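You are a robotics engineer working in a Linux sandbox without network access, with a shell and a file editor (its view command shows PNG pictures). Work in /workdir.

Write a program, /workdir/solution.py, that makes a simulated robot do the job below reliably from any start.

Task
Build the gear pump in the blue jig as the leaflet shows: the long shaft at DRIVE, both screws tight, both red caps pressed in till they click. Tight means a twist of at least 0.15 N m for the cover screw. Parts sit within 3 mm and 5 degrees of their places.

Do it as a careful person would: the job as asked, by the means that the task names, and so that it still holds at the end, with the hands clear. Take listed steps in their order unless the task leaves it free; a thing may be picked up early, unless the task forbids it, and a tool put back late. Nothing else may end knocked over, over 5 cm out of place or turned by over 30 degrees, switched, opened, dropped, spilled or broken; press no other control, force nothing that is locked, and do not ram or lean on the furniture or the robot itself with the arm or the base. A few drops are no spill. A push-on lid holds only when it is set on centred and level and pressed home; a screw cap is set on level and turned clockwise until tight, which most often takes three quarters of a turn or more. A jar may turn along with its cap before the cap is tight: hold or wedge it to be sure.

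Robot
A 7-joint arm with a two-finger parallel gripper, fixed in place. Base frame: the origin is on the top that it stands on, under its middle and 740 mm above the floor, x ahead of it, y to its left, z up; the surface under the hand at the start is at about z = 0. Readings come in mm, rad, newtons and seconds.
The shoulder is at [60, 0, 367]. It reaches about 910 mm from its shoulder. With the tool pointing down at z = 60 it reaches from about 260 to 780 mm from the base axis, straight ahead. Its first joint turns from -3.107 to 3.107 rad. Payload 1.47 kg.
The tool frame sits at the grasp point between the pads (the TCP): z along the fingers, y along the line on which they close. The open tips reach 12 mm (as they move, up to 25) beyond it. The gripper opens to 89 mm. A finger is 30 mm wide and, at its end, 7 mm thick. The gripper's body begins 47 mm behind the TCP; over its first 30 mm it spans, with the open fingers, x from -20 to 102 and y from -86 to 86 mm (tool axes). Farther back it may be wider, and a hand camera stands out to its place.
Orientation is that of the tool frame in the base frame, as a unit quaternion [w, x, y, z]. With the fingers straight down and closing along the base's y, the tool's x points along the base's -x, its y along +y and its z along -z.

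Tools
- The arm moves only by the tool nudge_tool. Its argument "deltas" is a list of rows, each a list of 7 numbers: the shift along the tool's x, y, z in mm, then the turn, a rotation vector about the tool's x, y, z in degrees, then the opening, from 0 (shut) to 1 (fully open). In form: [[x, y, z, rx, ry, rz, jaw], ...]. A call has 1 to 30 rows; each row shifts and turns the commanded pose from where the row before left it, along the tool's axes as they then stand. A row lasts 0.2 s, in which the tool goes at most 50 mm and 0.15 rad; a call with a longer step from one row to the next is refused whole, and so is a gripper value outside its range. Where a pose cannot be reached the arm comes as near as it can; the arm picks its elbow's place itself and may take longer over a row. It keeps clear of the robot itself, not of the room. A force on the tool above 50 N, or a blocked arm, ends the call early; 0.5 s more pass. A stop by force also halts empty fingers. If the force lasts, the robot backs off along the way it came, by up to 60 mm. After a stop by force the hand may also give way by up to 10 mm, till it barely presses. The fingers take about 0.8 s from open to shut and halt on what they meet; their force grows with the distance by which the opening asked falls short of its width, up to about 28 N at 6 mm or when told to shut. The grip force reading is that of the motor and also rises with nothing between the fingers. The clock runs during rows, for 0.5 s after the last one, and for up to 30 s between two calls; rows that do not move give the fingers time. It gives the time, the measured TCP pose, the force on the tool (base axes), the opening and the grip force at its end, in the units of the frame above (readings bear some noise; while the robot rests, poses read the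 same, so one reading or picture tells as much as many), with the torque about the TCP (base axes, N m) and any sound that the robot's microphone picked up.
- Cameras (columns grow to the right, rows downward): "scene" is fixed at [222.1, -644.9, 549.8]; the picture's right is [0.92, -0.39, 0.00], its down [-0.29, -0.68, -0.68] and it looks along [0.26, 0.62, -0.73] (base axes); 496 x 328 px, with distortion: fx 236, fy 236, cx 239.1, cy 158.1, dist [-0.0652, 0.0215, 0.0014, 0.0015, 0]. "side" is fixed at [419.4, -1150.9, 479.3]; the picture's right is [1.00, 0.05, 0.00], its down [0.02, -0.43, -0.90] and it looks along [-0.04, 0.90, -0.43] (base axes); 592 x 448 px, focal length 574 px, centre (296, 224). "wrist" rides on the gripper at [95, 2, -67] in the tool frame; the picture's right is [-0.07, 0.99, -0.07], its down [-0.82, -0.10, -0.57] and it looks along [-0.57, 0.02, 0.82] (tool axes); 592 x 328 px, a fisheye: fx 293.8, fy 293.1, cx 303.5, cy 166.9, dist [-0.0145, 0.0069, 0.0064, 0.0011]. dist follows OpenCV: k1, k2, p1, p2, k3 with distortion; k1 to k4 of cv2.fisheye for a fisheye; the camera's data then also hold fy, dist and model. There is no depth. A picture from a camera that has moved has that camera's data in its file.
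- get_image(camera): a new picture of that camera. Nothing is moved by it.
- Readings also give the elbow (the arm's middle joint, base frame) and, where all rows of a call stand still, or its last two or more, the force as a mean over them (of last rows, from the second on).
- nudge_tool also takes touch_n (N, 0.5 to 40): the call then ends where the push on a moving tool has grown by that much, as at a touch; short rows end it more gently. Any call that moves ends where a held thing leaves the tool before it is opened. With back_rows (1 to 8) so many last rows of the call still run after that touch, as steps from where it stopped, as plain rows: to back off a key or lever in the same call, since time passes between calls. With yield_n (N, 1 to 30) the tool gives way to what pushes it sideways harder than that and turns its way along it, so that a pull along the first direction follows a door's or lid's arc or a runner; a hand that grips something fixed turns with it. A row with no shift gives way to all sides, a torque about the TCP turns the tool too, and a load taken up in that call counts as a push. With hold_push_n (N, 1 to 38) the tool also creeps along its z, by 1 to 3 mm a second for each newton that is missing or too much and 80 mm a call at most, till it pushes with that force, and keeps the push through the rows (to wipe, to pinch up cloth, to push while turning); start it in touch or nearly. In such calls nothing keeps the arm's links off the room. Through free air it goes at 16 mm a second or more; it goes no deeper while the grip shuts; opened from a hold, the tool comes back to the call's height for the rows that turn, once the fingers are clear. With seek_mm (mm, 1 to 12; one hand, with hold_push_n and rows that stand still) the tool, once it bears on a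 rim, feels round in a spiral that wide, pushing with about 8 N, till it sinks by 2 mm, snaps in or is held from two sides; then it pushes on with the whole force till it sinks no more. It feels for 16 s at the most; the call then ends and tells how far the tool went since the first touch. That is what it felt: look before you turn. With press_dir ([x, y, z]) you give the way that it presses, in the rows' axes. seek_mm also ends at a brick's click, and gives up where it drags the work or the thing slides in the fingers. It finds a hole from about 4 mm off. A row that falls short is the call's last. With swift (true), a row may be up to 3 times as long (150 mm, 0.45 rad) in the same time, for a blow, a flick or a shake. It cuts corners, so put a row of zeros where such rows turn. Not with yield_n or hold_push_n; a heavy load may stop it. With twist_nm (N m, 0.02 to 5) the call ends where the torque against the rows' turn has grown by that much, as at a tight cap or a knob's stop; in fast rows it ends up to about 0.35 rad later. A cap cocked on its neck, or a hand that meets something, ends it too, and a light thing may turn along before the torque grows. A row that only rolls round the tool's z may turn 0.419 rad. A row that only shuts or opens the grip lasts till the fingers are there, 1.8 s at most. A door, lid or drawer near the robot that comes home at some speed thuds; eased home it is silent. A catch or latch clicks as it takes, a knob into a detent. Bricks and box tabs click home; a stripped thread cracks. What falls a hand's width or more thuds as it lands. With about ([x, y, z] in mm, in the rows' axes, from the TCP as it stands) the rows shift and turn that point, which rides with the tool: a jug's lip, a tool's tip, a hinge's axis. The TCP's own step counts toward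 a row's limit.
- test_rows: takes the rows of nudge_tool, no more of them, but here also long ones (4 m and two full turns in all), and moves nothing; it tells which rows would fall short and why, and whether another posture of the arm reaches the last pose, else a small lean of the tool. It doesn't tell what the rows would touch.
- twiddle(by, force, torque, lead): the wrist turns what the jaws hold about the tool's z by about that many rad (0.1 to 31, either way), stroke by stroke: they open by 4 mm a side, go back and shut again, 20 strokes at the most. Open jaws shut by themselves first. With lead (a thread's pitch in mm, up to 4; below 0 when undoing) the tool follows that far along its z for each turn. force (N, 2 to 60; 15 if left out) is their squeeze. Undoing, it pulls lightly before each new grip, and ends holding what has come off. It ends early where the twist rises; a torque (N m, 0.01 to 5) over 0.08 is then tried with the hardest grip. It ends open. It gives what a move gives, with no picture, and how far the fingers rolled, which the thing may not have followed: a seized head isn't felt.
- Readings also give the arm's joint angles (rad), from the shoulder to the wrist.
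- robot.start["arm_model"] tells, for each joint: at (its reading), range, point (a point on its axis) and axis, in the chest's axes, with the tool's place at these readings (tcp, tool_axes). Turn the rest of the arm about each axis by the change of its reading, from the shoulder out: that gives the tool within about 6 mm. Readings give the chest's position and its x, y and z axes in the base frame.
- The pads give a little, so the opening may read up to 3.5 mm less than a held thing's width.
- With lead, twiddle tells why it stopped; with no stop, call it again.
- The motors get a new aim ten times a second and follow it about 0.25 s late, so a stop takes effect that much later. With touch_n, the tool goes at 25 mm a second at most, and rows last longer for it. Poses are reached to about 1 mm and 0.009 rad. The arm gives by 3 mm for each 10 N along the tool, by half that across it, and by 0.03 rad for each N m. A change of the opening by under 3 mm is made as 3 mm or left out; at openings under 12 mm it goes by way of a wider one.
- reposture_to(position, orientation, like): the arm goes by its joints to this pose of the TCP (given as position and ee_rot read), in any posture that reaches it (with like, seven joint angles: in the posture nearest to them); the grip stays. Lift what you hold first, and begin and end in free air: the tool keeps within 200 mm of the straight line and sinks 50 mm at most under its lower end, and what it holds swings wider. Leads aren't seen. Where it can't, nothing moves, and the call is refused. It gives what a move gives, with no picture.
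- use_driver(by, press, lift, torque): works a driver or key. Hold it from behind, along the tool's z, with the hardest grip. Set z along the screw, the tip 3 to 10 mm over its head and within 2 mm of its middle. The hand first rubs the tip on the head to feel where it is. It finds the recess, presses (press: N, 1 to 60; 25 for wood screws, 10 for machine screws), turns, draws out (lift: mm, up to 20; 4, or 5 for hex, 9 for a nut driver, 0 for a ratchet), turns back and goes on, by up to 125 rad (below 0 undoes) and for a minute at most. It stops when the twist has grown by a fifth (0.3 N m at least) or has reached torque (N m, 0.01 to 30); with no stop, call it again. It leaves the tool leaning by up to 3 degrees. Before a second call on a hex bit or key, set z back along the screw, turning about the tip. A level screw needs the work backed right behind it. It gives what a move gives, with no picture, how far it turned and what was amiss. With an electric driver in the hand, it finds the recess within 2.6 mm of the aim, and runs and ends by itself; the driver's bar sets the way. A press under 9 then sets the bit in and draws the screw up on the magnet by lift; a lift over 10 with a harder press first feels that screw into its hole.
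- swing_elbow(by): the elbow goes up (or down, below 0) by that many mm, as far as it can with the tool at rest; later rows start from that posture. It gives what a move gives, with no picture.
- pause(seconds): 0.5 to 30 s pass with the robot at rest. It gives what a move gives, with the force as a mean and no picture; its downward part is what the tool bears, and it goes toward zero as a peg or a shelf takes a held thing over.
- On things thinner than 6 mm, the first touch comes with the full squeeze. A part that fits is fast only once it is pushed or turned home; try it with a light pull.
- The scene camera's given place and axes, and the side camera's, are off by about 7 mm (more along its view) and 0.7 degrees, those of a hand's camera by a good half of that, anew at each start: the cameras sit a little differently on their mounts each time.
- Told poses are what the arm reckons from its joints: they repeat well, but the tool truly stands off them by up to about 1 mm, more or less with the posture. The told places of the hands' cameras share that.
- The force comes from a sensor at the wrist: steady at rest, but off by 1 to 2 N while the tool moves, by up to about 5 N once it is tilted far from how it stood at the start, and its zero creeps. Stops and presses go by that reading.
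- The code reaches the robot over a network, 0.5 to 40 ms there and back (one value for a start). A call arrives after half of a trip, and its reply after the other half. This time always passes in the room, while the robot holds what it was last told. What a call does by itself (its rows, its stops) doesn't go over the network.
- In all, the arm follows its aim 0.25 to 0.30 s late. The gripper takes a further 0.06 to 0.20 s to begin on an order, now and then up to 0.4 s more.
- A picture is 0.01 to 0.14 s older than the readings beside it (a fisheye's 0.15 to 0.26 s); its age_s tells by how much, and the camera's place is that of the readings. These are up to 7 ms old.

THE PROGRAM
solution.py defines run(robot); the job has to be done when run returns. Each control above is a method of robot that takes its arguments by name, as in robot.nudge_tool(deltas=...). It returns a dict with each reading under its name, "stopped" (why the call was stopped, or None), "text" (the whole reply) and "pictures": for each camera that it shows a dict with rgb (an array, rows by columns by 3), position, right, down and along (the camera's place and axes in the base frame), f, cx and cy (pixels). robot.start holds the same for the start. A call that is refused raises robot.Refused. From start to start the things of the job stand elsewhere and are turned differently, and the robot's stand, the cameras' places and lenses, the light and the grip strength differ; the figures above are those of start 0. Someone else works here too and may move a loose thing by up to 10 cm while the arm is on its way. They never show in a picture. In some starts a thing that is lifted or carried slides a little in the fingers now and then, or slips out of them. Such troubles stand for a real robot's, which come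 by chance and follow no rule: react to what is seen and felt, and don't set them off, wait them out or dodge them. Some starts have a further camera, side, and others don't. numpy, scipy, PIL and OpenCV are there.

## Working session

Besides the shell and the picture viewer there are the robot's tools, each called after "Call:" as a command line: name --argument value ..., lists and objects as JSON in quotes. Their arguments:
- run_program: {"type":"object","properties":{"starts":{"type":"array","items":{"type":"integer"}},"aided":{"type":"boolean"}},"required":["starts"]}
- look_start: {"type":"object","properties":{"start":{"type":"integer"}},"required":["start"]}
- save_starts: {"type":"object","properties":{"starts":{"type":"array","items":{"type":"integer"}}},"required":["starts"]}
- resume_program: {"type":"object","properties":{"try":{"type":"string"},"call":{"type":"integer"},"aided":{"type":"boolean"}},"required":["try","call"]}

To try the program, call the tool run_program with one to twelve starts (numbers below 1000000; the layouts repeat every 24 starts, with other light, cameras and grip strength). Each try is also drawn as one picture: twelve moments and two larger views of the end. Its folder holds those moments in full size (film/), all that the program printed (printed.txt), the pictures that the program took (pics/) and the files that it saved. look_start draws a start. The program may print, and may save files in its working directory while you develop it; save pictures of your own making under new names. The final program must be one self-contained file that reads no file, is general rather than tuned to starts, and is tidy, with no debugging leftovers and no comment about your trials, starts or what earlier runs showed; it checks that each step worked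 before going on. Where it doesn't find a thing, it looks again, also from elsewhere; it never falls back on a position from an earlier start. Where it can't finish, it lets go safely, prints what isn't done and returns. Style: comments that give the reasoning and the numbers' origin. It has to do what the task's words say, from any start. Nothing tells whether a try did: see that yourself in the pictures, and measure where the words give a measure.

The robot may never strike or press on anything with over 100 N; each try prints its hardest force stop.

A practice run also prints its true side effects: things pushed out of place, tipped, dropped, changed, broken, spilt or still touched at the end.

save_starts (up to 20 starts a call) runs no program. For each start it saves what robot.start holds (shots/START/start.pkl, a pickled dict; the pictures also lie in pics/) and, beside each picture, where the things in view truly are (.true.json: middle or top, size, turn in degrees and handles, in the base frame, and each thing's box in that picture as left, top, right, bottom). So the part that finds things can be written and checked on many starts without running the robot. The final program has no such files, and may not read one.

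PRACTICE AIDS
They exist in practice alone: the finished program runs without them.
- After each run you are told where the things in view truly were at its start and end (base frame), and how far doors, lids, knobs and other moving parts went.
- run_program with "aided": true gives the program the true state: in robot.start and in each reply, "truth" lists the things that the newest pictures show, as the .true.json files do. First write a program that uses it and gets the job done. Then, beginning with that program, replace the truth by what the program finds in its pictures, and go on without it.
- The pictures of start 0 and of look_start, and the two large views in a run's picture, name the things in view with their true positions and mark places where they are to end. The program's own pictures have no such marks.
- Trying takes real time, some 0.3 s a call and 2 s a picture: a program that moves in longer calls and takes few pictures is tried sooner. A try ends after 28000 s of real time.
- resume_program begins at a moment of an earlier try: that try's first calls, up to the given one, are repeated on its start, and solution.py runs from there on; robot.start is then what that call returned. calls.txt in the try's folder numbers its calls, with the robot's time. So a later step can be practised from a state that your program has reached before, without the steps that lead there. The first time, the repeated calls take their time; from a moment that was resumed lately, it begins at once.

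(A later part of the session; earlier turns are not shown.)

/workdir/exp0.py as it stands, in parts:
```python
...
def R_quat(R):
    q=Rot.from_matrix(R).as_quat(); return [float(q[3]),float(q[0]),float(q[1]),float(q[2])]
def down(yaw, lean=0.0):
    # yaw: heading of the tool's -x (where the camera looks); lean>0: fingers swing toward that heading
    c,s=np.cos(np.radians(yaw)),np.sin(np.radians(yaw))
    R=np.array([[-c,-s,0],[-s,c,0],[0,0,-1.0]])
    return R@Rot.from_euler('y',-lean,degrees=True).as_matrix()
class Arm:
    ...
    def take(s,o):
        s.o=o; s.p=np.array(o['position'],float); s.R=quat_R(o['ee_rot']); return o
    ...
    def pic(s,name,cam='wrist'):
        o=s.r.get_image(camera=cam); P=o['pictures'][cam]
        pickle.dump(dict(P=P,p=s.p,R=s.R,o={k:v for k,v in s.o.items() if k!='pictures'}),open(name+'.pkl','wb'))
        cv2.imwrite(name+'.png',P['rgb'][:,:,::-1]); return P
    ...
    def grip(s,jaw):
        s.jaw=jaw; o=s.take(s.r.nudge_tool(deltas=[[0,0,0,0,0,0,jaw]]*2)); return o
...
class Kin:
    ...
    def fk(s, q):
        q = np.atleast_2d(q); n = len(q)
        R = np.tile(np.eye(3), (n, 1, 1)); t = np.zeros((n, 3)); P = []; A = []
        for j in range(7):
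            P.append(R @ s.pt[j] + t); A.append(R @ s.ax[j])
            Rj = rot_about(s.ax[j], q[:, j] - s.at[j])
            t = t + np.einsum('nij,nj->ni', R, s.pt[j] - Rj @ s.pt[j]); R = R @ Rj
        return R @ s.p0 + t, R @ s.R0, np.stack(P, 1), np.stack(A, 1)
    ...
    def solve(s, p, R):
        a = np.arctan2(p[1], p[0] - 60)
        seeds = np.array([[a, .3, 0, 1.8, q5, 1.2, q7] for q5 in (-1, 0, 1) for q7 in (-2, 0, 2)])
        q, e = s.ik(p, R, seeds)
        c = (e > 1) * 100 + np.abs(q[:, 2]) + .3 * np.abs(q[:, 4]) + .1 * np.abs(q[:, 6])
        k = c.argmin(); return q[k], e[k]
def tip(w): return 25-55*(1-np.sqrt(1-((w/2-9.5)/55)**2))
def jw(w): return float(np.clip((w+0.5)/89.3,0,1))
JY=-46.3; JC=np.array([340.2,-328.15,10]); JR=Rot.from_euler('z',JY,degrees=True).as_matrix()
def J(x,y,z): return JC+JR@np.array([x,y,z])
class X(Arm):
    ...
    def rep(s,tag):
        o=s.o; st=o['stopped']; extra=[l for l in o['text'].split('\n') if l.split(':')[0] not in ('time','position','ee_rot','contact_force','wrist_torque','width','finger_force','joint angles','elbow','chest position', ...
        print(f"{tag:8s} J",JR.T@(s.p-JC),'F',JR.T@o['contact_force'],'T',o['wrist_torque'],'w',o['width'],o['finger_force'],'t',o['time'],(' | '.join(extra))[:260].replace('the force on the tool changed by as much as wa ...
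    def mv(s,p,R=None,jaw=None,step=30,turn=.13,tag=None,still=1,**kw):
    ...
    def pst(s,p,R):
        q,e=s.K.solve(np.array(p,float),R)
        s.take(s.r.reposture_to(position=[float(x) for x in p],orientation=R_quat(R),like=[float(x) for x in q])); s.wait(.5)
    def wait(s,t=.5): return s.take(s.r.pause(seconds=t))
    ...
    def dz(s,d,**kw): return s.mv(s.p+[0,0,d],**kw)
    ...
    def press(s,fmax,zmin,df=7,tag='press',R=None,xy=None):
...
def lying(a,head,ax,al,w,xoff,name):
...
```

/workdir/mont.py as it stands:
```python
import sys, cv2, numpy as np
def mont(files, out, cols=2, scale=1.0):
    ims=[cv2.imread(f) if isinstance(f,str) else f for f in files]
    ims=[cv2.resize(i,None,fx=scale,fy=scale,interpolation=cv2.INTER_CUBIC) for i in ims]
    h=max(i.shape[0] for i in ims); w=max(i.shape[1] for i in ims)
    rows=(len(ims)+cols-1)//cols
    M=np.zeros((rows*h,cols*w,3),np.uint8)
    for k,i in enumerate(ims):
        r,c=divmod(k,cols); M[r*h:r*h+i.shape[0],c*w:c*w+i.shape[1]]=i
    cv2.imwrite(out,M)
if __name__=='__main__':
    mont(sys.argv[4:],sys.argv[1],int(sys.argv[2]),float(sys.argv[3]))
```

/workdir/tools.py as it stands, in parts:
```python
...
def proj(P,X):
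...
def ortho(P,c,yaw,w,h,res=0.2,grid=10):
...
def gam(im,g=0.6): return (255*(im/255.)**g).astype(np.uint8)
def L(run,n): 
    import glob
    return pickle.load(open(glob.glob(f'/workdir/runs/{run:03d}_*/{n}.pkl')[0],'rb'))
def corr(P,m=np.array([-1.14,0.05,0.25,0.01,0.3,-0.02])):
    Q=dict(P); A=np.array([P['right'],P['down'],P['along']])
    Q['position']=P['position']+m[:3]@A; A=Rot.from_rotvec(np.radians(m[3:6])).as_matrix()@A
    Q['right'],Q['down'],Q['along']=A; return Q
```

View /workdir/v/a.png

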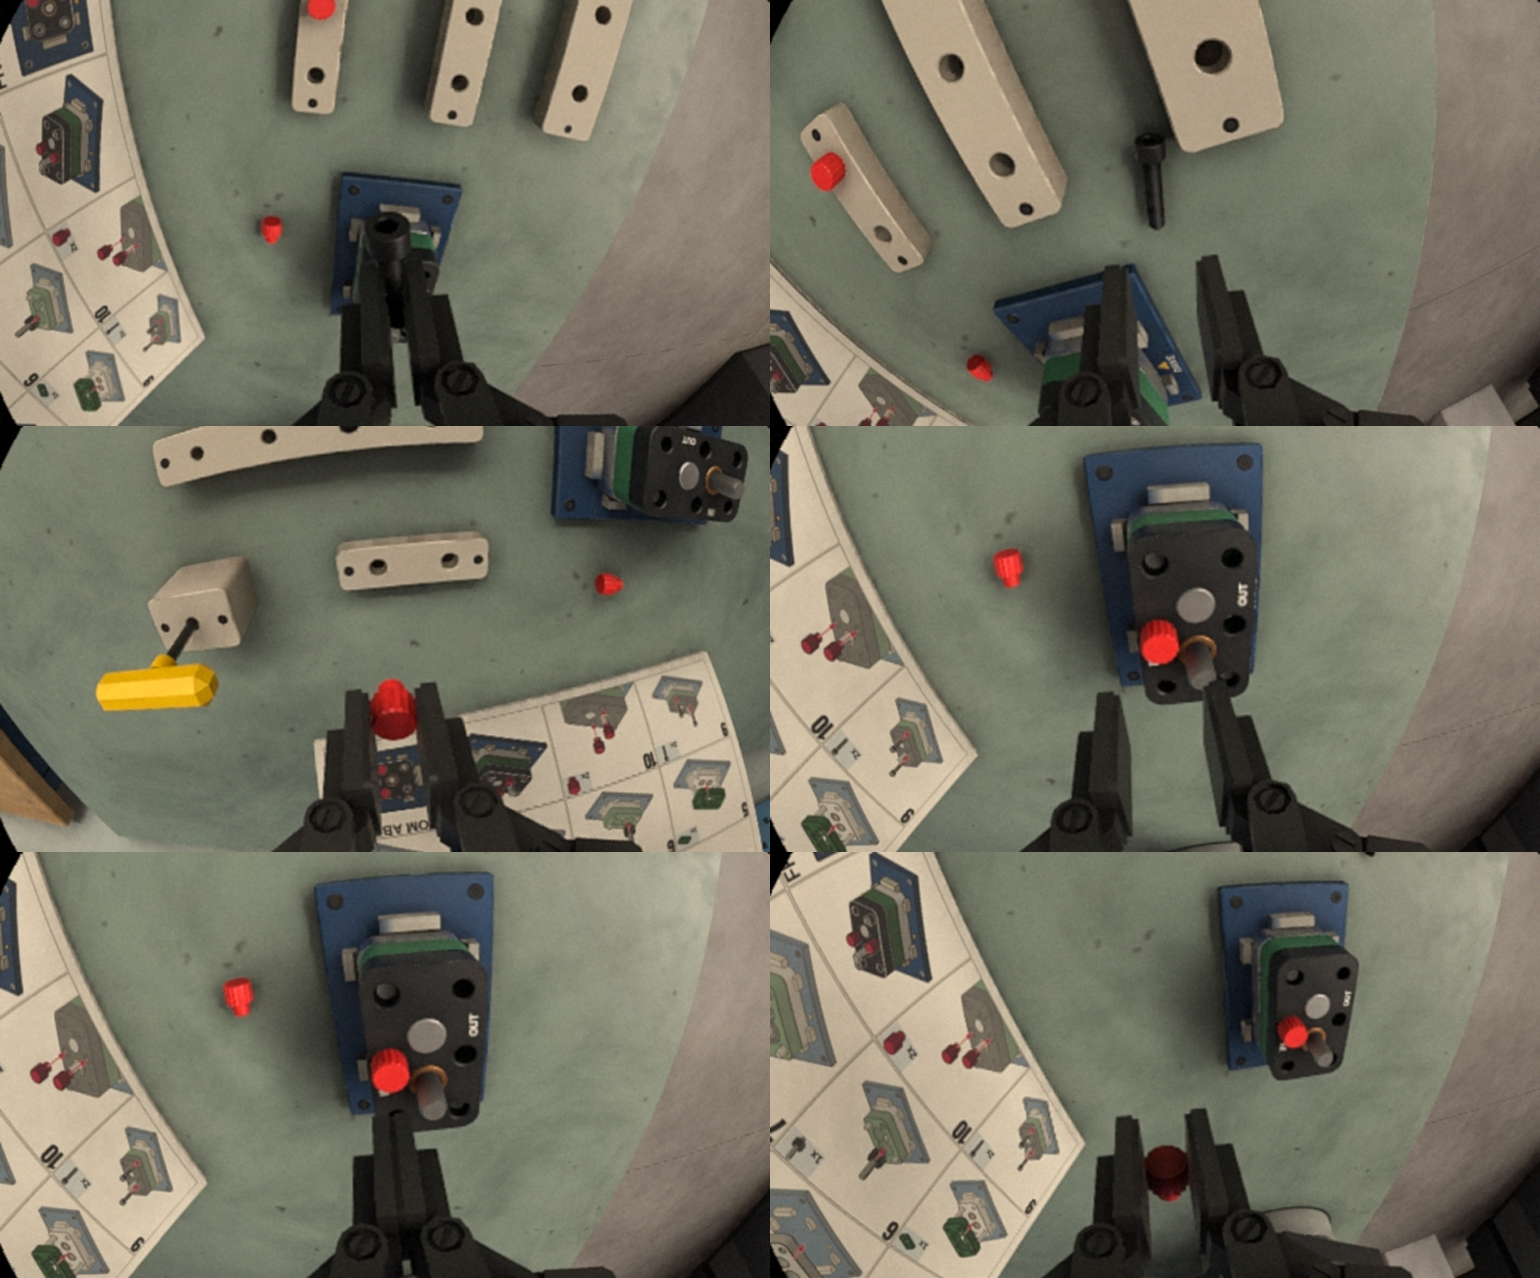

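```bash
cd /workdir; cat >> exp0.py <<'E'
def axis(hd,t):
    hd=np.radians(hd); t=np.radians(t); return np.array([np.cos(hd)*np.sin(t),np.sin(hd)*np.sin(t),np.cos(t)])
_pst=X.pst
def pst2(s,p,R):
    try: _pst(s,p,R)
    except s.r.Refused as ex:
        print('refused, splitting',ex)
        q0=np.array(s.o['joint angles']); q,e=s.K.solve(np.array(p,float),R); p0=s.p.copy()
        for t in (.33,.66,1):
            qq=q0+t*(q-q0); pp,RR,_,_=s.K.fk(qq); pp=p0+t*(np.array(p)-p0)
            s.take(s.r.reposture_to(position=[float(x) for x in pp],orientation=R_quat(RR[0]),like=[float(x) for x in qq]))
        s.wait(.5)
X.pst=pst2
E
cat > solution.py <<'E'
import sys; sys.path.insert(0,'/workdir')
from exp0 import *
def insert(a,hT,aT,x,y,n):
    tipT=hT-44*aT; R=down(JY+180)
    lean=-np.degrees(np.arctan2(aT[0],-aT[2])); Ri=down(JY-90,lean); print('lean',lean,Ri@aT)
    a.pst(J(x,y,140)-Ri@tipT,Ri); a.mv(J(x,y,53+6)-Ri@tipT,Ri,still=2,tag='above'); a.pic(n+'_above')
    a.mv(J(x,y,53-12)-Ri@tipT,Ri,step=2,touch_n=3,tag='down',still=2); print('tip',JR.T@(a.p+a.R@tipT-JC))
    a.grip(jw(24)); a.dz(50,still=2); a.pic(n+'_rel')
    a.dz(60); a.pst(J(x,y,150),R); a.mv(J(x,y,105),R,jaw=0,still=3); a.pic(n+'_top')
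    a.mv(J(x,y,53+24),R,step=3,touch_n=3,tag='head')
def run(robot):
    a=X(robot); Y=JY+180; R=down(Y)
    ax=axis(-33,85); c=np.array([445,-400,4.9])
    hT,aT=lying(a,c-8*ax,ax,0,8,0,'shank')
    ax2=axis(-60,85); Rg=down(120,0); tgt=J(20,-115,-5.1)
    a.mv(tgt-Rg@hT+[0,0,160],Rg); a.mv(tgt-Rg@hT+[0,0,20],Rg); a.mv(tgt-Rg@hT-[0,0,3],Rg,step=4,touch_n=2,tag='set'); a.grip(jw(22)); a.dz(60)
    hT,aT=lying(a,tgt+28*ax2,ax2,8,13,6,'screw')
    insert(a,hT,aT,33,-16,'s1')
    z=a.p[2]; a.dz(4); a.grip(jw(24)); a.mv(J(33,-16,z-10-7),R,step=3,touch_n=5,tag='around')
    for k in range(2):
        a.take(robot.twiddle(by=31,force=28,torque=.3,lead=1.25)); a.rep('twiddle')
        a.jaw=jw(a.o['width'])
    a.dz(40,still=2); a.pic('s1_in')
    a.grip(0); a.mv(J(33,-16,53+24),R,step=3,touch_n=3,tag='head'); zh=a.p[2]-24.2; a.dz(100)
    # far screw by its ends
    ax=axis(-142,85); c=np.array([480,-621,4.9]); Rg=down(128,-15)
    corner=Rg@np.array([-15,0,tip(48)]); p=c-Rg@np.array([-9,0,19]); p[2]=1.0-corner[2]
    a.pst(p+[0,0,150],Rg); a.mv(p+[0,0,50],Rg,jaw=jw(60),still=2); a.pic('far_pre')
    a.mv(p,Rg,step=4,touch_n=3,tag='far'); a.grip(0); a.rep('grip'); cT=a.R.T@(c-a.p); aT=a.R.T@ax
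    a.dz(30,step=10); a.dz(130,still=2); a.pic('far_held'); a.rep('lifted')
    Rg=down(128+82,-15); a.pst(tgt-Rg@cT+[0,0,150],Rg); a.mv(tgt-Rg@cT+[0,0,20],Rg); a.mv(tgt-Rg@cT-[0,0,3],Rg,step=4,touch_n=2,tag='set'); a.grip(jw(60)); a.dz(60)
    hT,aT=lying(a,tgt+20*ax2,ax2,20,13,9,'screw2')
    insert(a,hT,aT,-33,16,'s2')
    a.dz(30); a.wait()
E
```

```text
(no output)
```

Call:
resume_program --try "011_start0" --call 258

```text
start 0: the program ran to its end; ended at 552 s after 93 calls; force stops 1, the hardest at 50 N; side effects: none; picture: runs/014_start0/film.png
truly, at the start (base frame, mm): pump end plate middle [342.0, -153.0, 9.0], turned 149.0 degrees; pump housing middle [196.0, -393.0, 9.0], turned -89.0 degrees; drive gear middle [283.0, -495.0, 34.0], turned 156.0 degrees; idler gear middle [419.0, -570.0, 27.0], turned -46.0 degrees; pump cover middle [159.0, -193.0, 9.0], turned -30.0 degrees; bearing bush middle [317.0, -226.0, 7.0], turned 28.0 degrees; pump dowel middle [435.0, -456.0, 25.0], turned -46.0 degrees; bearing bush middle [330.0, -565.0, 7.0], turned -9.0 degrees; pump dowel middle [466.0, -488.0, 25.0], turned -46.0 degrees; cover screw middle [445.0, -400.0, 5.0], turned -140.0 degrees; cover screw middle [480.0, -621.0, 5.0], turned 113.0 degrees; port cap middle [425.0, -273.0, 8.0], turned 129.0 degrees; port cap middle [525.0, -420.0, 18.0], turned -46.0 degrees; leaflet middle [598.0, -152.0, 132.0], turned -40.0 degrees; yellow hex key middle [608.0, -500.0, 62.0], turned -46.0 degrees
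truly, at the end (base frame, mm): pump end plate middle [340.0, -328.0, 19.0], turned 134.0 degrees; pump housing middle [340.0, -328.0, 37.0], turned -46.0 degrees; drive gear middle [332.0, -318.0, 50.0], turned 158.0 degrees; idler gear middle [349.0, -336.0, 37.0], turned -50.0 degrees; pump cover middle [340.0, -327.0, 55.0], turned -46.0 degrees; bearing bush middle [332.0, -319.0, 21.0], turned 29.0 degrees; pump dowel middle [306.0, -315.0, 35.0], turned -46.0 degrees; bearing bush middle [349.0, -337.0, 21.0], turned -9.0 degrees; pump dowel middle [375.0, -340.0, 36.0], turned -48.0 degrees; cover screw middle [352.0, -363.0, 46.0], turned -75.0 degrees; cover screw middle [271.0, -422.0, 5.0], turned -166.0 degrees; port cap middle [425.0, -273.0, 8.0], turned 129.0 degrees; port cap middle [525.0, -420.0, 18.0], turned -46.0 degrees; leaflet middle [598.0, -152.0, 132.0], turned -40.0 degrees; yellow hex key middle [608.0, -500.0, 62.0], turned -46.0 degrees
0.85 19.77] axis [ 0.97 -0.   -0.23]
lifted   J [  43.89 -121.61  177.  ] F [-0.06 -0.36  0.2 ] T [0.03, -0.05, -0.02] w 12.8 28.0 t 353.2 
lean -76.87906634580827 [-0.  0.  1.]
refused, splitting it found no way there; nothing moved
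above    J [ 33.68 -36.62 101.7 ] F [-0.48 -0.51  0.3 ] T [-0.05, 0.04, -0.1] w 12.8 28.2 t 360.9 
down     J [ 33.47 -36.41  93.6 ] F [-0.21 -0.08  0.1 ] T [-0.03, 0.03, -0.06] w 12.8 27.8 t 362.6 stopped in row 6: TOUCH
tip [ 32.51 -15.96  50.51]
head     J [ 33.29 -15.9   89.1 ] F [0.2 0.5 0.7] T [0.02, 0.06, -0.01] w 0.0 22.6 t 374.4 stopped in row 7: TOUCH
around   J [ 33.57 -15.89  82.1 ] F [-0.43  0.13  0.6 ] T [-0.04, -0.02, -0.01] w 24.0 0.1 t 378.2 
twiddle  J [ 32.72 -15.91  78.  ] F [0.13 0.29 0.2 ] T [0.0, 0.05, -0.02] w 20.0 0.1 t 440.5 fingers rolled: 19.199 | strokes: 7
twiddle  J [ 32.72 -16.06  78.3 ] F [-0.01  0.42  0.  ] T [-0.03, 0.04, -0.02] w 40.0 0.0 t 481.4 fingers rolled: 5.411 | strokes: 4 | stopped: the twist at the wrist rose to the torque asked for
head     J [ 32.79 -15.98  84.2 ] F [0.06 0.36 0.6 ] T [0.03, 0.05, -0.02] w 0.0 21.8 t 488.6 stopped in row 19: TOUCH
far      J [ 312.77 -101.65   16.7 ] F [-0.14 -0.    0.3 ] T [0.01, 0.0, -0.03] w 60.0 0.0 t 498.3 
grip     J [ 312.77 -101.65   16.7 ] F [0.28 0.29 0.6 ] T [0.05, 0.08, -0.04] w 48.4 27.9 t 499.6 
lifted   J [ 311.99 -101.59  176.4 ] F [ 0.13  0.29 -0.1 ] T [-0.01, 0.05, -0.04] w 48.4 27.5 t 503.1 
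set      J [  22.   -110.79   16.3 ] F [0.07 0.21 0.5 ] T [-0.01, 0.04, -0.03] w 48.4 27.1 t 510.6 stopped in row 7: TOUCH
table    J [  36.63 -119.66   18.6 ] F [-0.36  0.35  1.  ] T [-0.01, 0.01, 0.01] w 25.2 0.1 t 522.4 stopped in row 17: TOUCH
grip     J [  36.42 -119.73   19.5 ] F [-0.22  0.35  0.2 ] T [-0.03, 0.02, 0.0] w 12.8 27.8 t 524.6 
head in tool [10.42 -0.83 20.54] axis [ 0.91 -0.   -0.42]
mv       J [  36.13 -119.31   49.5 ] F [-0.84 -0.44  0.  ] T [-0.02, -0.12, -0.05] w 0.0 20.5 t 525.8 stopped in row 4: the held thing left the tool; the commanded pose is now the measured one
lifted   J [  35.91 -119.11  179.6 ] F [-0.14 -0.14  0.2 ] T [0.01, -0.03, -0.02] w 0.0 20.5 t 527.7 
lean -65.1974603125443 [-0.  0.  1.]
above    J [-32.15  -6.07 102.4 ] F [ 0.21 -0.07  0.4 ] T [-0.02, 0.05, -0.01] w 0.0 21.0 t 533.9 
down     J [-32.34  -6.85  84.  ] F [0.21 0.08 0.5 ] T [-0.03, 0.07, -0.01] w 0.0 20.5 t 536.8 
tip [-33.02  16.13  40.83]
head     J [-32.37  16.28  77.2 ] F [0.35 0.36 0.6 ] T [0.01, 0.08, -0.02] w 0.0 22.7 t 549.9
```

```bash
cd /workdir/runs/014_start0; head -8 printed.txt; python3 ../../mont.py ../../v/a.png 2 1.3 screw_held.png s1_above.png s1_top.png s1_in.png far_held.png screw2_pre.png; tail -32 calls.txt | tr '\n' ';'; cd ../..; cat > t1.py <<'E'
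from tools import *
from mont import mont
ims=[]
for n in ['screw_pre','screw2_pre','screw2_held']:
    P=corr(L(14,n)['P']); ims.append(gam(ortho(P,[270.9,-422.1,5],0,70,70,.15)))
mont(ims,'v/b.png',3)
E
python3 t1.py
```

```text
table    J [116.13  23.47  15.  ] F [-0.29  0.28  0.9 ] T [-0.03, -0.03, -0.02] w 20.4 0.0 t 326.3 stopped in row 17: TOUCH
grip     J [116.42  23.19  16.  ] F [0.28 0.29 0.2 ] T [0.02, 0.07, -0.02] w 6.4 27.6 t 328.6 
head in tool [ 0.37 -1.03 21.8 ] axis [ 1.   -0.01 -0.09]
lifted   J [116.85  23.2  175.9 ] F [-0.29  0.13  0.1 ] T [-0.04, -0.02, -0.01] w 6.4 27.4 t 331.8 
set      J [  18.66 -116.31   15.6 ] F [-0.36  0.06  0.7 ] T [-0.01, -0.02, -0.02] w 6.4 27.3 t 337.6 stopped in row 7: TOUCH
table    J [  44.32 -121.74   16.9 ] F [-0.08  0.49  0.9 ] T [-0.02, 0.06, -0.01] w 24.8 0.0 t 347.6 stopped in row 17: TOUCH
grip     J [  44.25 -121.82   17.7 ] F [0.42 0.15 0.3 ] T [0.03, 0.06, 0.0] w 12.8 28.3 t 349.8 
head in tool [ 5.57 -0.85 19.77] axis [ 0.97 -0.   -0.23]
319 506.0 s reposture_to;320 507.0 s pause;321 508.7 s nudge_tool;322 510.6 s nudge_tool;323 511.8 s nudge_tool;324 512.9 s nudge_tool;325 515.9 s reposture_to;326 516.9 s pause;327 518.4 s nudge_tool;328 518.4 s get_image;329 522.4 s nudge_tool;330 523.3 s nudge_tool;331 524.6 s nudge_tool;332 525.8 s nudge_tool;333 527.7 s nudge_tool;334 527.7 s get_image;335 531.4 s reposture_to;336 532.4 s pause;337 533.9 s nudge_tool;338 533.9 s get_image;339 536.8 s nudge_tool;340 538.5 s nudge_tool;341 539.9 s nudge_tool;342 539.9 s get_image;343 541.0 s nudge_tool;344 544.7 s reposture_to;345 545.7 s pause;346 547.2 s nudge_tool;347 547.2 s get_image;348 549.9 s nudge_tool;349 550.9 s nudge_tool;350 551.9 s pause;
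```

View /workdir/v/a.png

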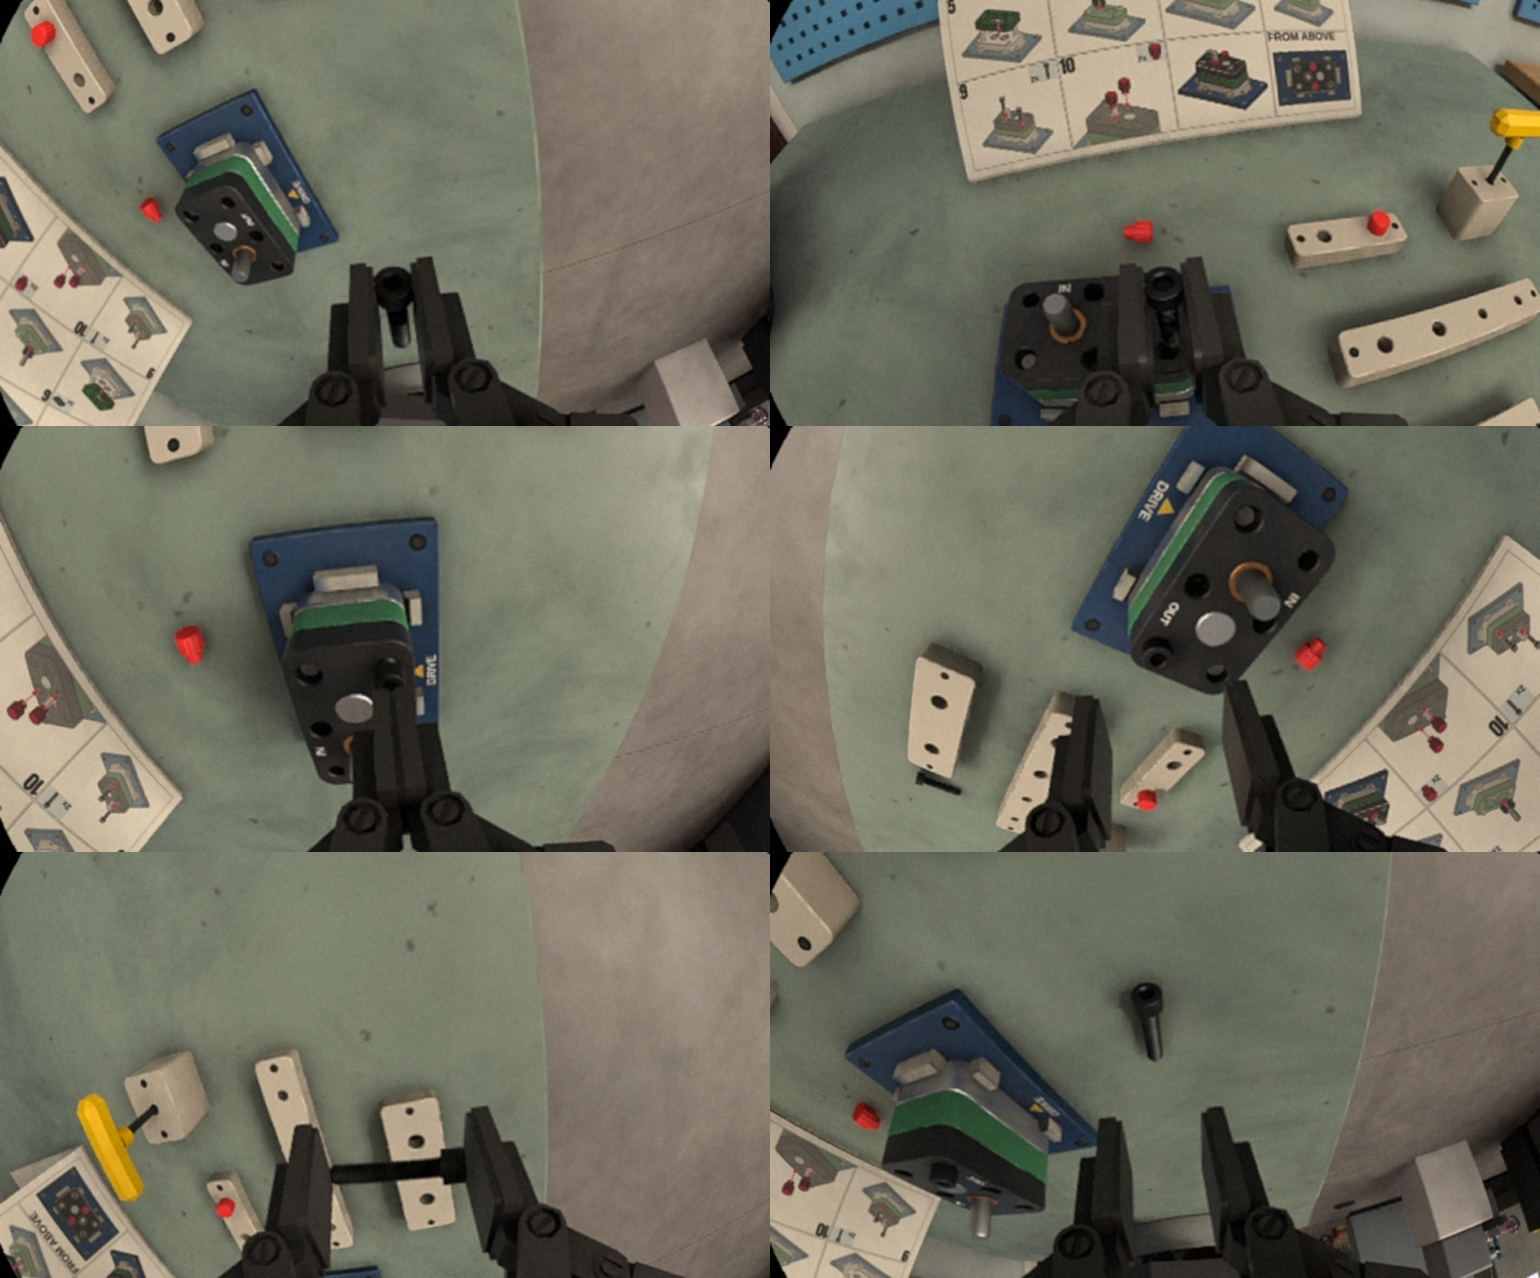

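View /workdir/v/b.png

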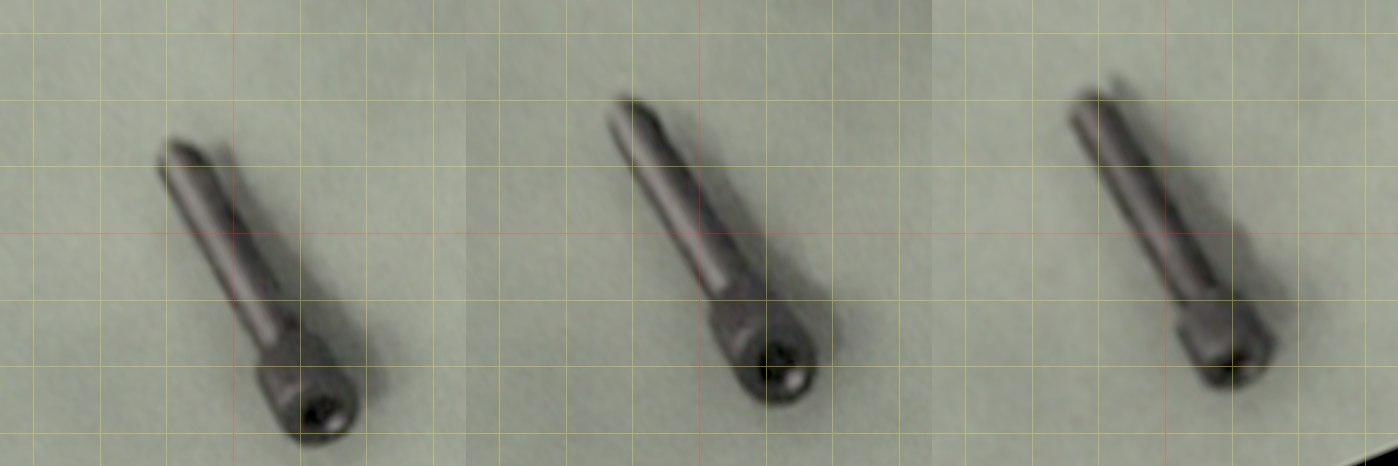

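```bash
cd /workdir; cat > t1.py <<'E'
from tools import *
from mont import mont
from exp0 import tip
ims=[]
def view(run,n,curves=[],box=(220,170,400,328),k=5):
    d=L(run,n); P=corr(d['P']); im=gam(P['rgb'][:,:,::-1],.45)[box[1]:box[3],box[0]:box[2]]
    im=cv2.resize(im,None,fx=k,fy=k,interpolation=cv2.INTER_CUBIC); w=d['o']['width']; t=tip(w)
    curves=list(curves)+[np.array([[15,s*w/2,t-30],[15,s*w/2,t],[-15,s*w/2,t],[-15,s*w/2,t-30]]) for s in(-1,1)]
    for c in curves:
        q=(proj(P,d['p']+c@d['R'].T)-box[:2]+.5)*k-.5; cv2.polylines(im,[np.int32(q)],False,(0,255,255),1)
    return im
def circ(c,a,r):
    a=np.array(a,float); u=np.cross(a,[0,1,0]); u/=np.linalg.norm(u); v=np.cross(a,u); t=np.linspace(0,6.283,30)[:,None]; return c+r*(np.cos(t)*u+np.sin(t)*v)
h=np.array([5.57-.5,0,19.77]); a=np.array([.974,0,-.227])
ims.append(view(14,'screw_held',[circ(h+4*a,a,6.5),circ(h-44*a,a,4)]))
ims.append(view(14,'s1_above',[circ(h+4*a,a,6.5),circ(h-44*a,a,4)]))
ims.append(view(12,'key_pre'))
ims.append(view(14,'far_held'))
mont(ims,'v/a.png',2)
E
python3 t1.py
```

```text
(no output)
```

View /workdir/v/a.png

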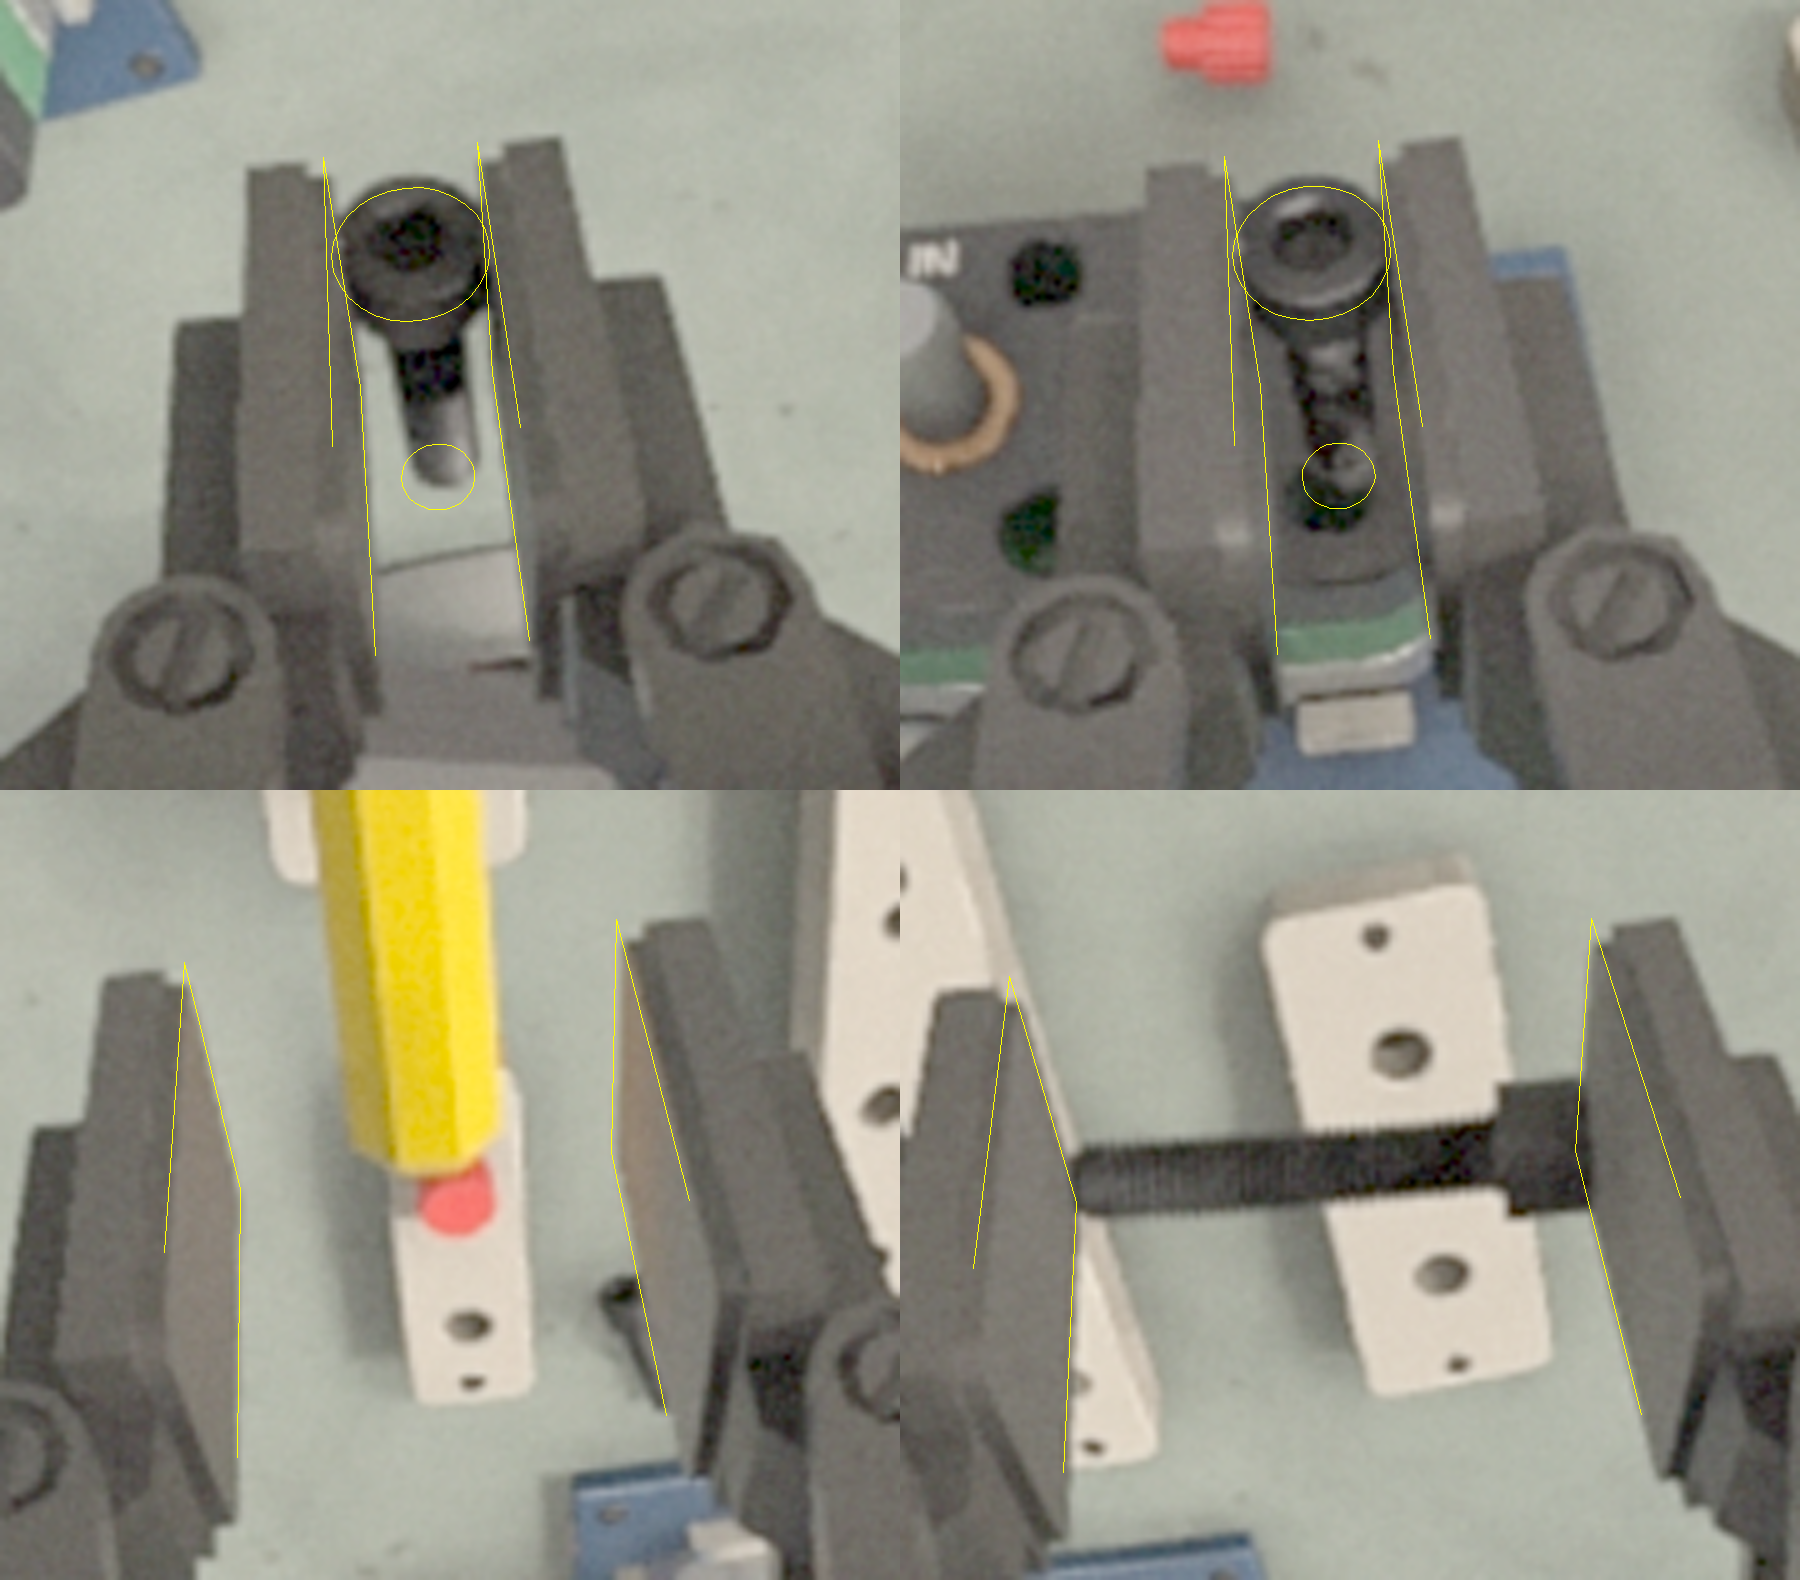

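```bash
cd /workdir; cat > solution.py <<'E'
import sys; sys.path.insert(0,'/workdir')
from exp0 import *
def run(robot):
    a=X(robot); Y=JY+180; R=down(Y)
    ax2=axis(-60,85); tgt=J(20,-115,-5.1)
    a.dz(60)
    hT,aT=lying(a,tgt-0*ax2,ax2,0,8,0,'screw2'); tipT=hT-24*aT; x,y=-33,16; n='s2'
    lean=-np.degrees(np.arctan2(aT[0],-aT[2])); Ri=down(JY-130,lean); print('lean',lean,Ri@aT)
    a.pst(J(x,y,140)-Ri@tipT,Ri); a.mv(J(x,y,53+6)-Ri@tipT,Ri,still=2,tag='above'); a.pic(n+'_above'); a.pic(n+'_above_s','side')
    a.mv(J(x,y,53-6)-Ri@tipT,Ri,step=2,touch_n=3,tag='down',still=2); print('tip',JR.T@(a.p+a.R@tipT-JC))
    a.grip(jw(20)); a.rep('open'); a.dz(50,still=2); a.pic(n+'_rel')
    R2=down(JY+142+30)
    a.dz(60); a.pst(J(x,y,150),R2); a.mv(J(x,y,105),R2,jaw=0,still=3); a.pic(n+'_top')
    a.mv(J(x,y,53+24),R2,step=3,touch_n=3,tag='head')
    a.dz(4); a.grip(jw(20)); a.mv(J(x,y,53.5+25+1.5),R2,step=3,touch_n=5,tag='around')
    o=jw(20); z=[0]*5
    stroke=[z+[0,0]]+[z+[20,0]]*3+[z+[0,0]]+[z+[0,o]]+[z+[-20,o]]*3+[z+[0,o]]
    for k in range(10):
        r=a.take(robot.nudge_tool(deltas=stroke*3,twist_nm=.1)); a.jaw=o; a.rep('strokes'); print(np.degrees(Rot.from_matrix(R2.T@a.R).as_rotvec()))
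        if r['stopped'] and k>4: break
        if r['stopped']: a.grip(o); a.mv(J(x,y,53.5+25+1.5),R2)
    a.grip(o); a.mv(J(x,y,53.5+25+1.5),R2); a.grip(0); a.rep('grip')
    for k in range(14):
        a.take(robot.nudge_tool(deltas=[z+[4,0]])); a.rep('roll'); print(np.degrees(Rot.from_matrix(R2.T@a.R).as_rotvec()))
        if abs(a.o['wrist_torque'][2])>.6: break
    a.grip(o); a.dz(30); a.grip(0); a.mv(J(x,y,53+24),R2,step=3,touch_n=3,tag='head'); a.dz(100)
    ax=axis(-50,90)
    hT,aT=lying(a,np.array([425,-273,8])+4*ax,ax,5,16,-8,'cap1'); tipT=hT-14*aT
    lean=-np.degrees(np.arctan2(aT[0],-aT[2])); Ri=down(JY-90,lean); print('lean',lean,Ri@aT)
    a.pst(J(0,-17,140)-Ri@tipT,Ri); a.mv(J(0,-17,53+5)-Ri@tipT,Ri,still=2,tag='above'); a.pic('cap1_above'); a.pic('cap1_above_s','side')
    a.mv(J(0,-17,53-6)-Ri@tipT,Ri,step=2,touch_n=4,tag='down',still=2); print('tip',JR.T@(a.p+a.R@tipT-JC)); a.pic('cap1_down')
    a.grip(jw(23)); a.rep('open'); a.dz(50,still=2); a.pic('cap1_rel')
    a.dz(60); a.pst(J(0,-17,150),R); a.mv(J(0,-17,110),R,jaw=0,still=3); a.pic('cap1_top')
    a.mv(J(0,-17,53+10+24),R,step=3,touch_n=3,tag='captop'); a.press(44,0,R=R); a.dz(40,still=2); a.pic('cap1_in'); a.dz(80)
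E
```

```text
(no output)
```

Call:
resume_program --try "014_start0" --call 350

```text
start 0: the program ran to its end; ended at 773 s after 100 calls; force stops 0; side effects: none; picture: runs/015_start0/film.png
truly, at the start (base frame, mm): pump end plate middle [342.0, -153.0, 9.0], turned 149.0 degrees; pump housing middle [196.0, -393.0, 9.0], turned -89.0 degrees; drive gear middle [283.0, -495.0, 34.0], turned 156.0 degrees; idler gear middle [419.0, -570.0, 27.0], turned -46.0 degrees; pump cover middle [159.0, -193.0, 9.0], turned -30.0 degrees; bearing bush middle [317.0, -226.0, 7.0], turned 28.0 degrees; pump dowel middle [435.0, -456.0, 25.0], turned -46.0 degrees; bearing bush middle [330.0, -565.0, 7.0], turned -9.0 degrees; pump dowel middle [466.0, -488.0, 25.0], turned -46.0 degrees; cover screw middle [445.0, -400.0, 5.0], turned -140.0 degrees; cover screw middle [480.0, -621.0, 5.0], turned 113.0 degrees; port cap middle [425.0, -273.0, 8.0], turned 129.0 degrees; port cap middle [525.0, -420.0, 18.0], turned -46.0 degrees; leaflet middle [598.0, -152.0, 132.0], turned -40.0 degrees; yellow hex key middle [608.0, -500.0, 62.0], turned -46.0 degrees
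truly, at the end (base frame, mm): pump end plate middle [340.0, -328.0, 19.0], turned 134.0 degrees; pump housing middle [340.0, -328.0, 37.0], turned -46.0 degrees; drive gear middle [331.0, -319.0, 50.0], turned 156.0 degrees; pump cover middle [340.0, -328.0, 55.0], turned -46.0 degrees; pump dowel middle [374.0, -341.0, 36.0], turned -48.0 degrees; cover screw middle [351.0, -363.0, 46.0], turned -128.0 degrees; cover screw middle [277.0, -416.0, 5.0], turned 40.0 degrees; port cap middle [328.0, -340.0, 64.0], turned -138.0 degrees; port cap middle [525.0, -420.0, 18.0], turned -46.0 degrees; yellow hex key middle [608.0, -500.0, 62.0], turned -46.0 degrees; leaflet middle [598.0, -152.0, 132.0], turned -40.0 degrees
0.2 ] T [-0.02, 0.02, -0.02] w 0.0 22.8 t 713.0 
[ 0.32  0.36 31.89]
roll     J [-33.41  15.33  79.9 ] F [-0.01  0.28  0.2 ] T [0.0, 0.03, -0.02] w 0.0 22.4 t 713.8 
[ 0.32  0.36 35.86]
roll     J [-33.35  15.69  79.9 ] F [ 0.14 -0.14  0.2 ] T [0.06, 0.01, -0.02] w 0.0 22.9 t 714.5 
[ 0.21  0.42 39.83]
roll     J [-33.28  15.62  79.9 ] F [-0.08  0.35  0.3 ] T [-0.02, 0.04, -0.03] w 0.0 22.7 t 715.2 
[ 0.37  0.47 43.81]
roll     J [-33.13  15.34  79.8 ] F [ 0.36 -0.2   0.  ] T [0.08, 0.02, -0.02] w 0.0 22.7 t 715.9 
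[ 0.53  0.26 47.72]
roll     J [-33.06  15.41  79.8 ] F [ 0.14 -0.14  0.1 ] T [0.05, 0.0, -0.02] w 0.0 22.9 t 716.7 
[ 0.53  0.26 51.96]
roll     J [-33.13  15.34  79.7 ] F [0.14 0.   0.2 ] T [0.05, 0.02, -0.02] w 0.0 22.3 t 717.4 
[ 0.54  0.26 55.81]
head     J [-32.89  17.18  76.2 ] F [0.21 0.08 0.7 ] T [0.02, 0.03, -0.02] w 0.0 22.7 t 724.1 
table    J [32.38 98.94 16.  ] F [-0.28 -0.01  0.8 ] T [-0.01, -0.02, -0.02] w 28.1 0.1 t 734.8 stopped in row 17: TOUCH
grip     J [32.37 99.08 16.9 ] F [-0.42 -0.29  0.4 ] T [0.01, -0.07, -0.03] w 15.9 28.2 t 737.1 
head in tool [-7.99  0.56 19.66] axis [ 1.   -0.   -0.09]
lifted   J [ 32.31  98.59 177.3 ] F [0.07 0.07 0.3 ] T [0.03, 0.03, -0.03] w 15.9 27.6 t 740.3 
lean -85.07590043142424 [-0.  0.  1.]
refused, splitting it found no way there; nothing moved
above    J [ -0.91 -36.2   81.4 ] F [-0.14 -0.14  0.6 ] T [-0.06, 0.08, -0.05] w 15.9 28.3 t 748.5 
down     J [ -0.35 -36.19  73.3 ] F [-0.05 -1.06  0.8 ] T [-0.03, 0.06, -0.04] w 15.9 28.2 t 750.5 stopped in row 7: TOUCH
tip [  0.36 -17.41  49.55]
open     J [ -0.35 -36.19  73.2 ] F [ 0.15 -0.56  0.7 ] T [-0.06, 0.09, -0.02] w 23.6 0.2 t 751.6 
captop   J [  0.06 -16.66  89.4 ] F [-0.15  0.28  1.3 ] T [-0.03, 0.0, -0.02] w 0.0 21.8 t 762.6 stopped in row 9: TOUCH
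press    J [ -0.01 -16.73  89.2 ] F [0.13 0.43 7.5 ] T [-0.04, 0.04, -0.02] w 0.0 22.7 t 763.7 
press    J [ -0.45 -16.17  88.9 ] F [ 0.16 -0.7  14.2 ] T [0.01, 0.04, -0.02] w 0.0 21.9 t 764.8 
press    J [ -0.01 -16.73  87.9 ] F [ 0.34  0.64 20.6 ] T [-0.05, -0.12, -0.01] w 0.0 21.9 t 766.0 heard: snap
press    J [ -0.22 -16.66  87.8 ] F [ 0.87 -0.83 25.6 ] T [0.02, 0.04, -0.01] w 0.0 22.0 t 767.1 
press    J [ -0.22 -16.66  87.7 ] F [ 1.34  0.38 30.6 ] T [-0.02, 0.09, -0.04] w 0.0 21.8 t 768.2 
press    J [ -0.01 -16.59  87.7 ] F [-1.66  1.59 43.2 ] T [0.19, -0.21, -0.03] w 0.0 22.3 t 769.3 
relax    J [  1.38 -15.56  89.6 ] F [0.14 0.14 0.3 ] T [0.03, 0.04, -0.02] w 0.0 23.1 t 770.2
```

```bash
cd /workdir/runs/015_start0; head -24 printed.txt; python3 ../../mont.py ../../v/a.png 2 1.3 screw2_pre.png screw2_held.png s2_above.png s2_above_s.png cap1_above.png cap1_above_s.png; cd ../..; cat > t1.py <<'E'
from tools import *
from mont import mont
ims=[]
for r,n in [(14,'screw2_held'),(15,'screw2_pre'),(15,'screw2_held')]:
    P=corr(L(r,n)['P']); ims.append(gam(ortho(P,[270.9,-422.1,5],0,70,70,.15)))
mont(ims,'v/b.png',3)
E
python3 t1.py
```

```text
table    J [  20.81 -114.5    27.6 ] F [0.57 0.01 1.6 ] T [0.03, 0.02, -0.03] w 20.0 0.1 t 579.0 stopped in row 14: TOUCH
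grip     J [  20.17 -114.3    28.2 ] F [ 0.08 -0.21  0.8 ] T [0.06, -0.02, -0.02] w 0.0 22.4 t 581.2 
head in tool [ 0.    0.72 33.3 ] axis [ 1.   -0.   -0.09]
lifted   J [  20.19 -115.29  188.4 ] F [0.13 0.43 0.2 ] T [-0.01, 0.06, -0.03] w 0.0 23.2 t 584.5 
lean -84.99999999839473 [-0.  0.  1.]
above    J [-55.16  -8.15  85.9 ] F [ 0.23 -0.63  0.8 ] T [0.0, 0.12, 0.03] w 0.0 22.1 t 591.1 
down     J [-54.44  -8.84  74.2 ] F [ 0.23 -0.77  0.7 ] T [0.0, 0.1, 0.04] w 0.0 22.6 t 593.5 
tip [-32.54  16.37  47.56]
open     J [-54.44  -8.84  74.2 ] F [ 0.23 -0.63  0.8 ] T [0.0, 0.12, 0.02] w 20.0 0.0 t 594.8 
head     J [-33.01  16.33  77.8 ] F [0.13 0.29 0.7 ] T [0.01, 0.05, -0.02] w 0.0 22.9 t 606.2 
around   J [-32.58  16.06  79.8 ] F [-0.    0.14  0.5 ] T [0.0, 0.02, -0.02] w 20.0 0.0 t 609.4 
strokes  J [-32.71  15.35  79.3 ] F [ 0.36 -0.06  0.3 ] T [0.06, 0.03, -0.03] w 20.0 0.0 t 618.8 
[-0.2   0.1   0.11]
strokes  J [-32.5   15.57  79.4 ] F [0.21 0.08 0.4 ] T [0.04, 0.04, -0.02] w 20.0 0.0 t 628.3 
[0.05 0.1  0.11]
strokes  J [-32.5   15.42  79.5 ] F [0.07 0.07 0.2 ] T [0.01, 0.02, -0.02] w 20.0 0.1 t 637.7 
[-0.1   0.05  0.21]
strokes  J [-32.72  15.77  79.6 ] F [0.07 0.07 0.  ] T [0.02, 0.02, -0.02] w 20.0 0.0 t 647.4 
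[0.15 0.05 0.32]
strokes  J [-32.71  15.63  80.2 ] F [-0.07 -0.21  0.5 ] T [0.04, -0.02, -0.02] w 20.0 0.1 t 656.9 
[-0.15  0.21  0.21]
strokes  J [-32.57  15.35  79.4 ] F [-0.22  0.35  0.3 ] T [-0.04, 0.02, -0.02] w 20.0 0.1 t 666.3 
[0.05 0.1  0.11]
strokes  J [-32.3   15.92  80.1 ] F [-0.    0.14  0.5 ] T [0.01, 0.02, -0.02] w 20.0 0.1 t 675.8 
```

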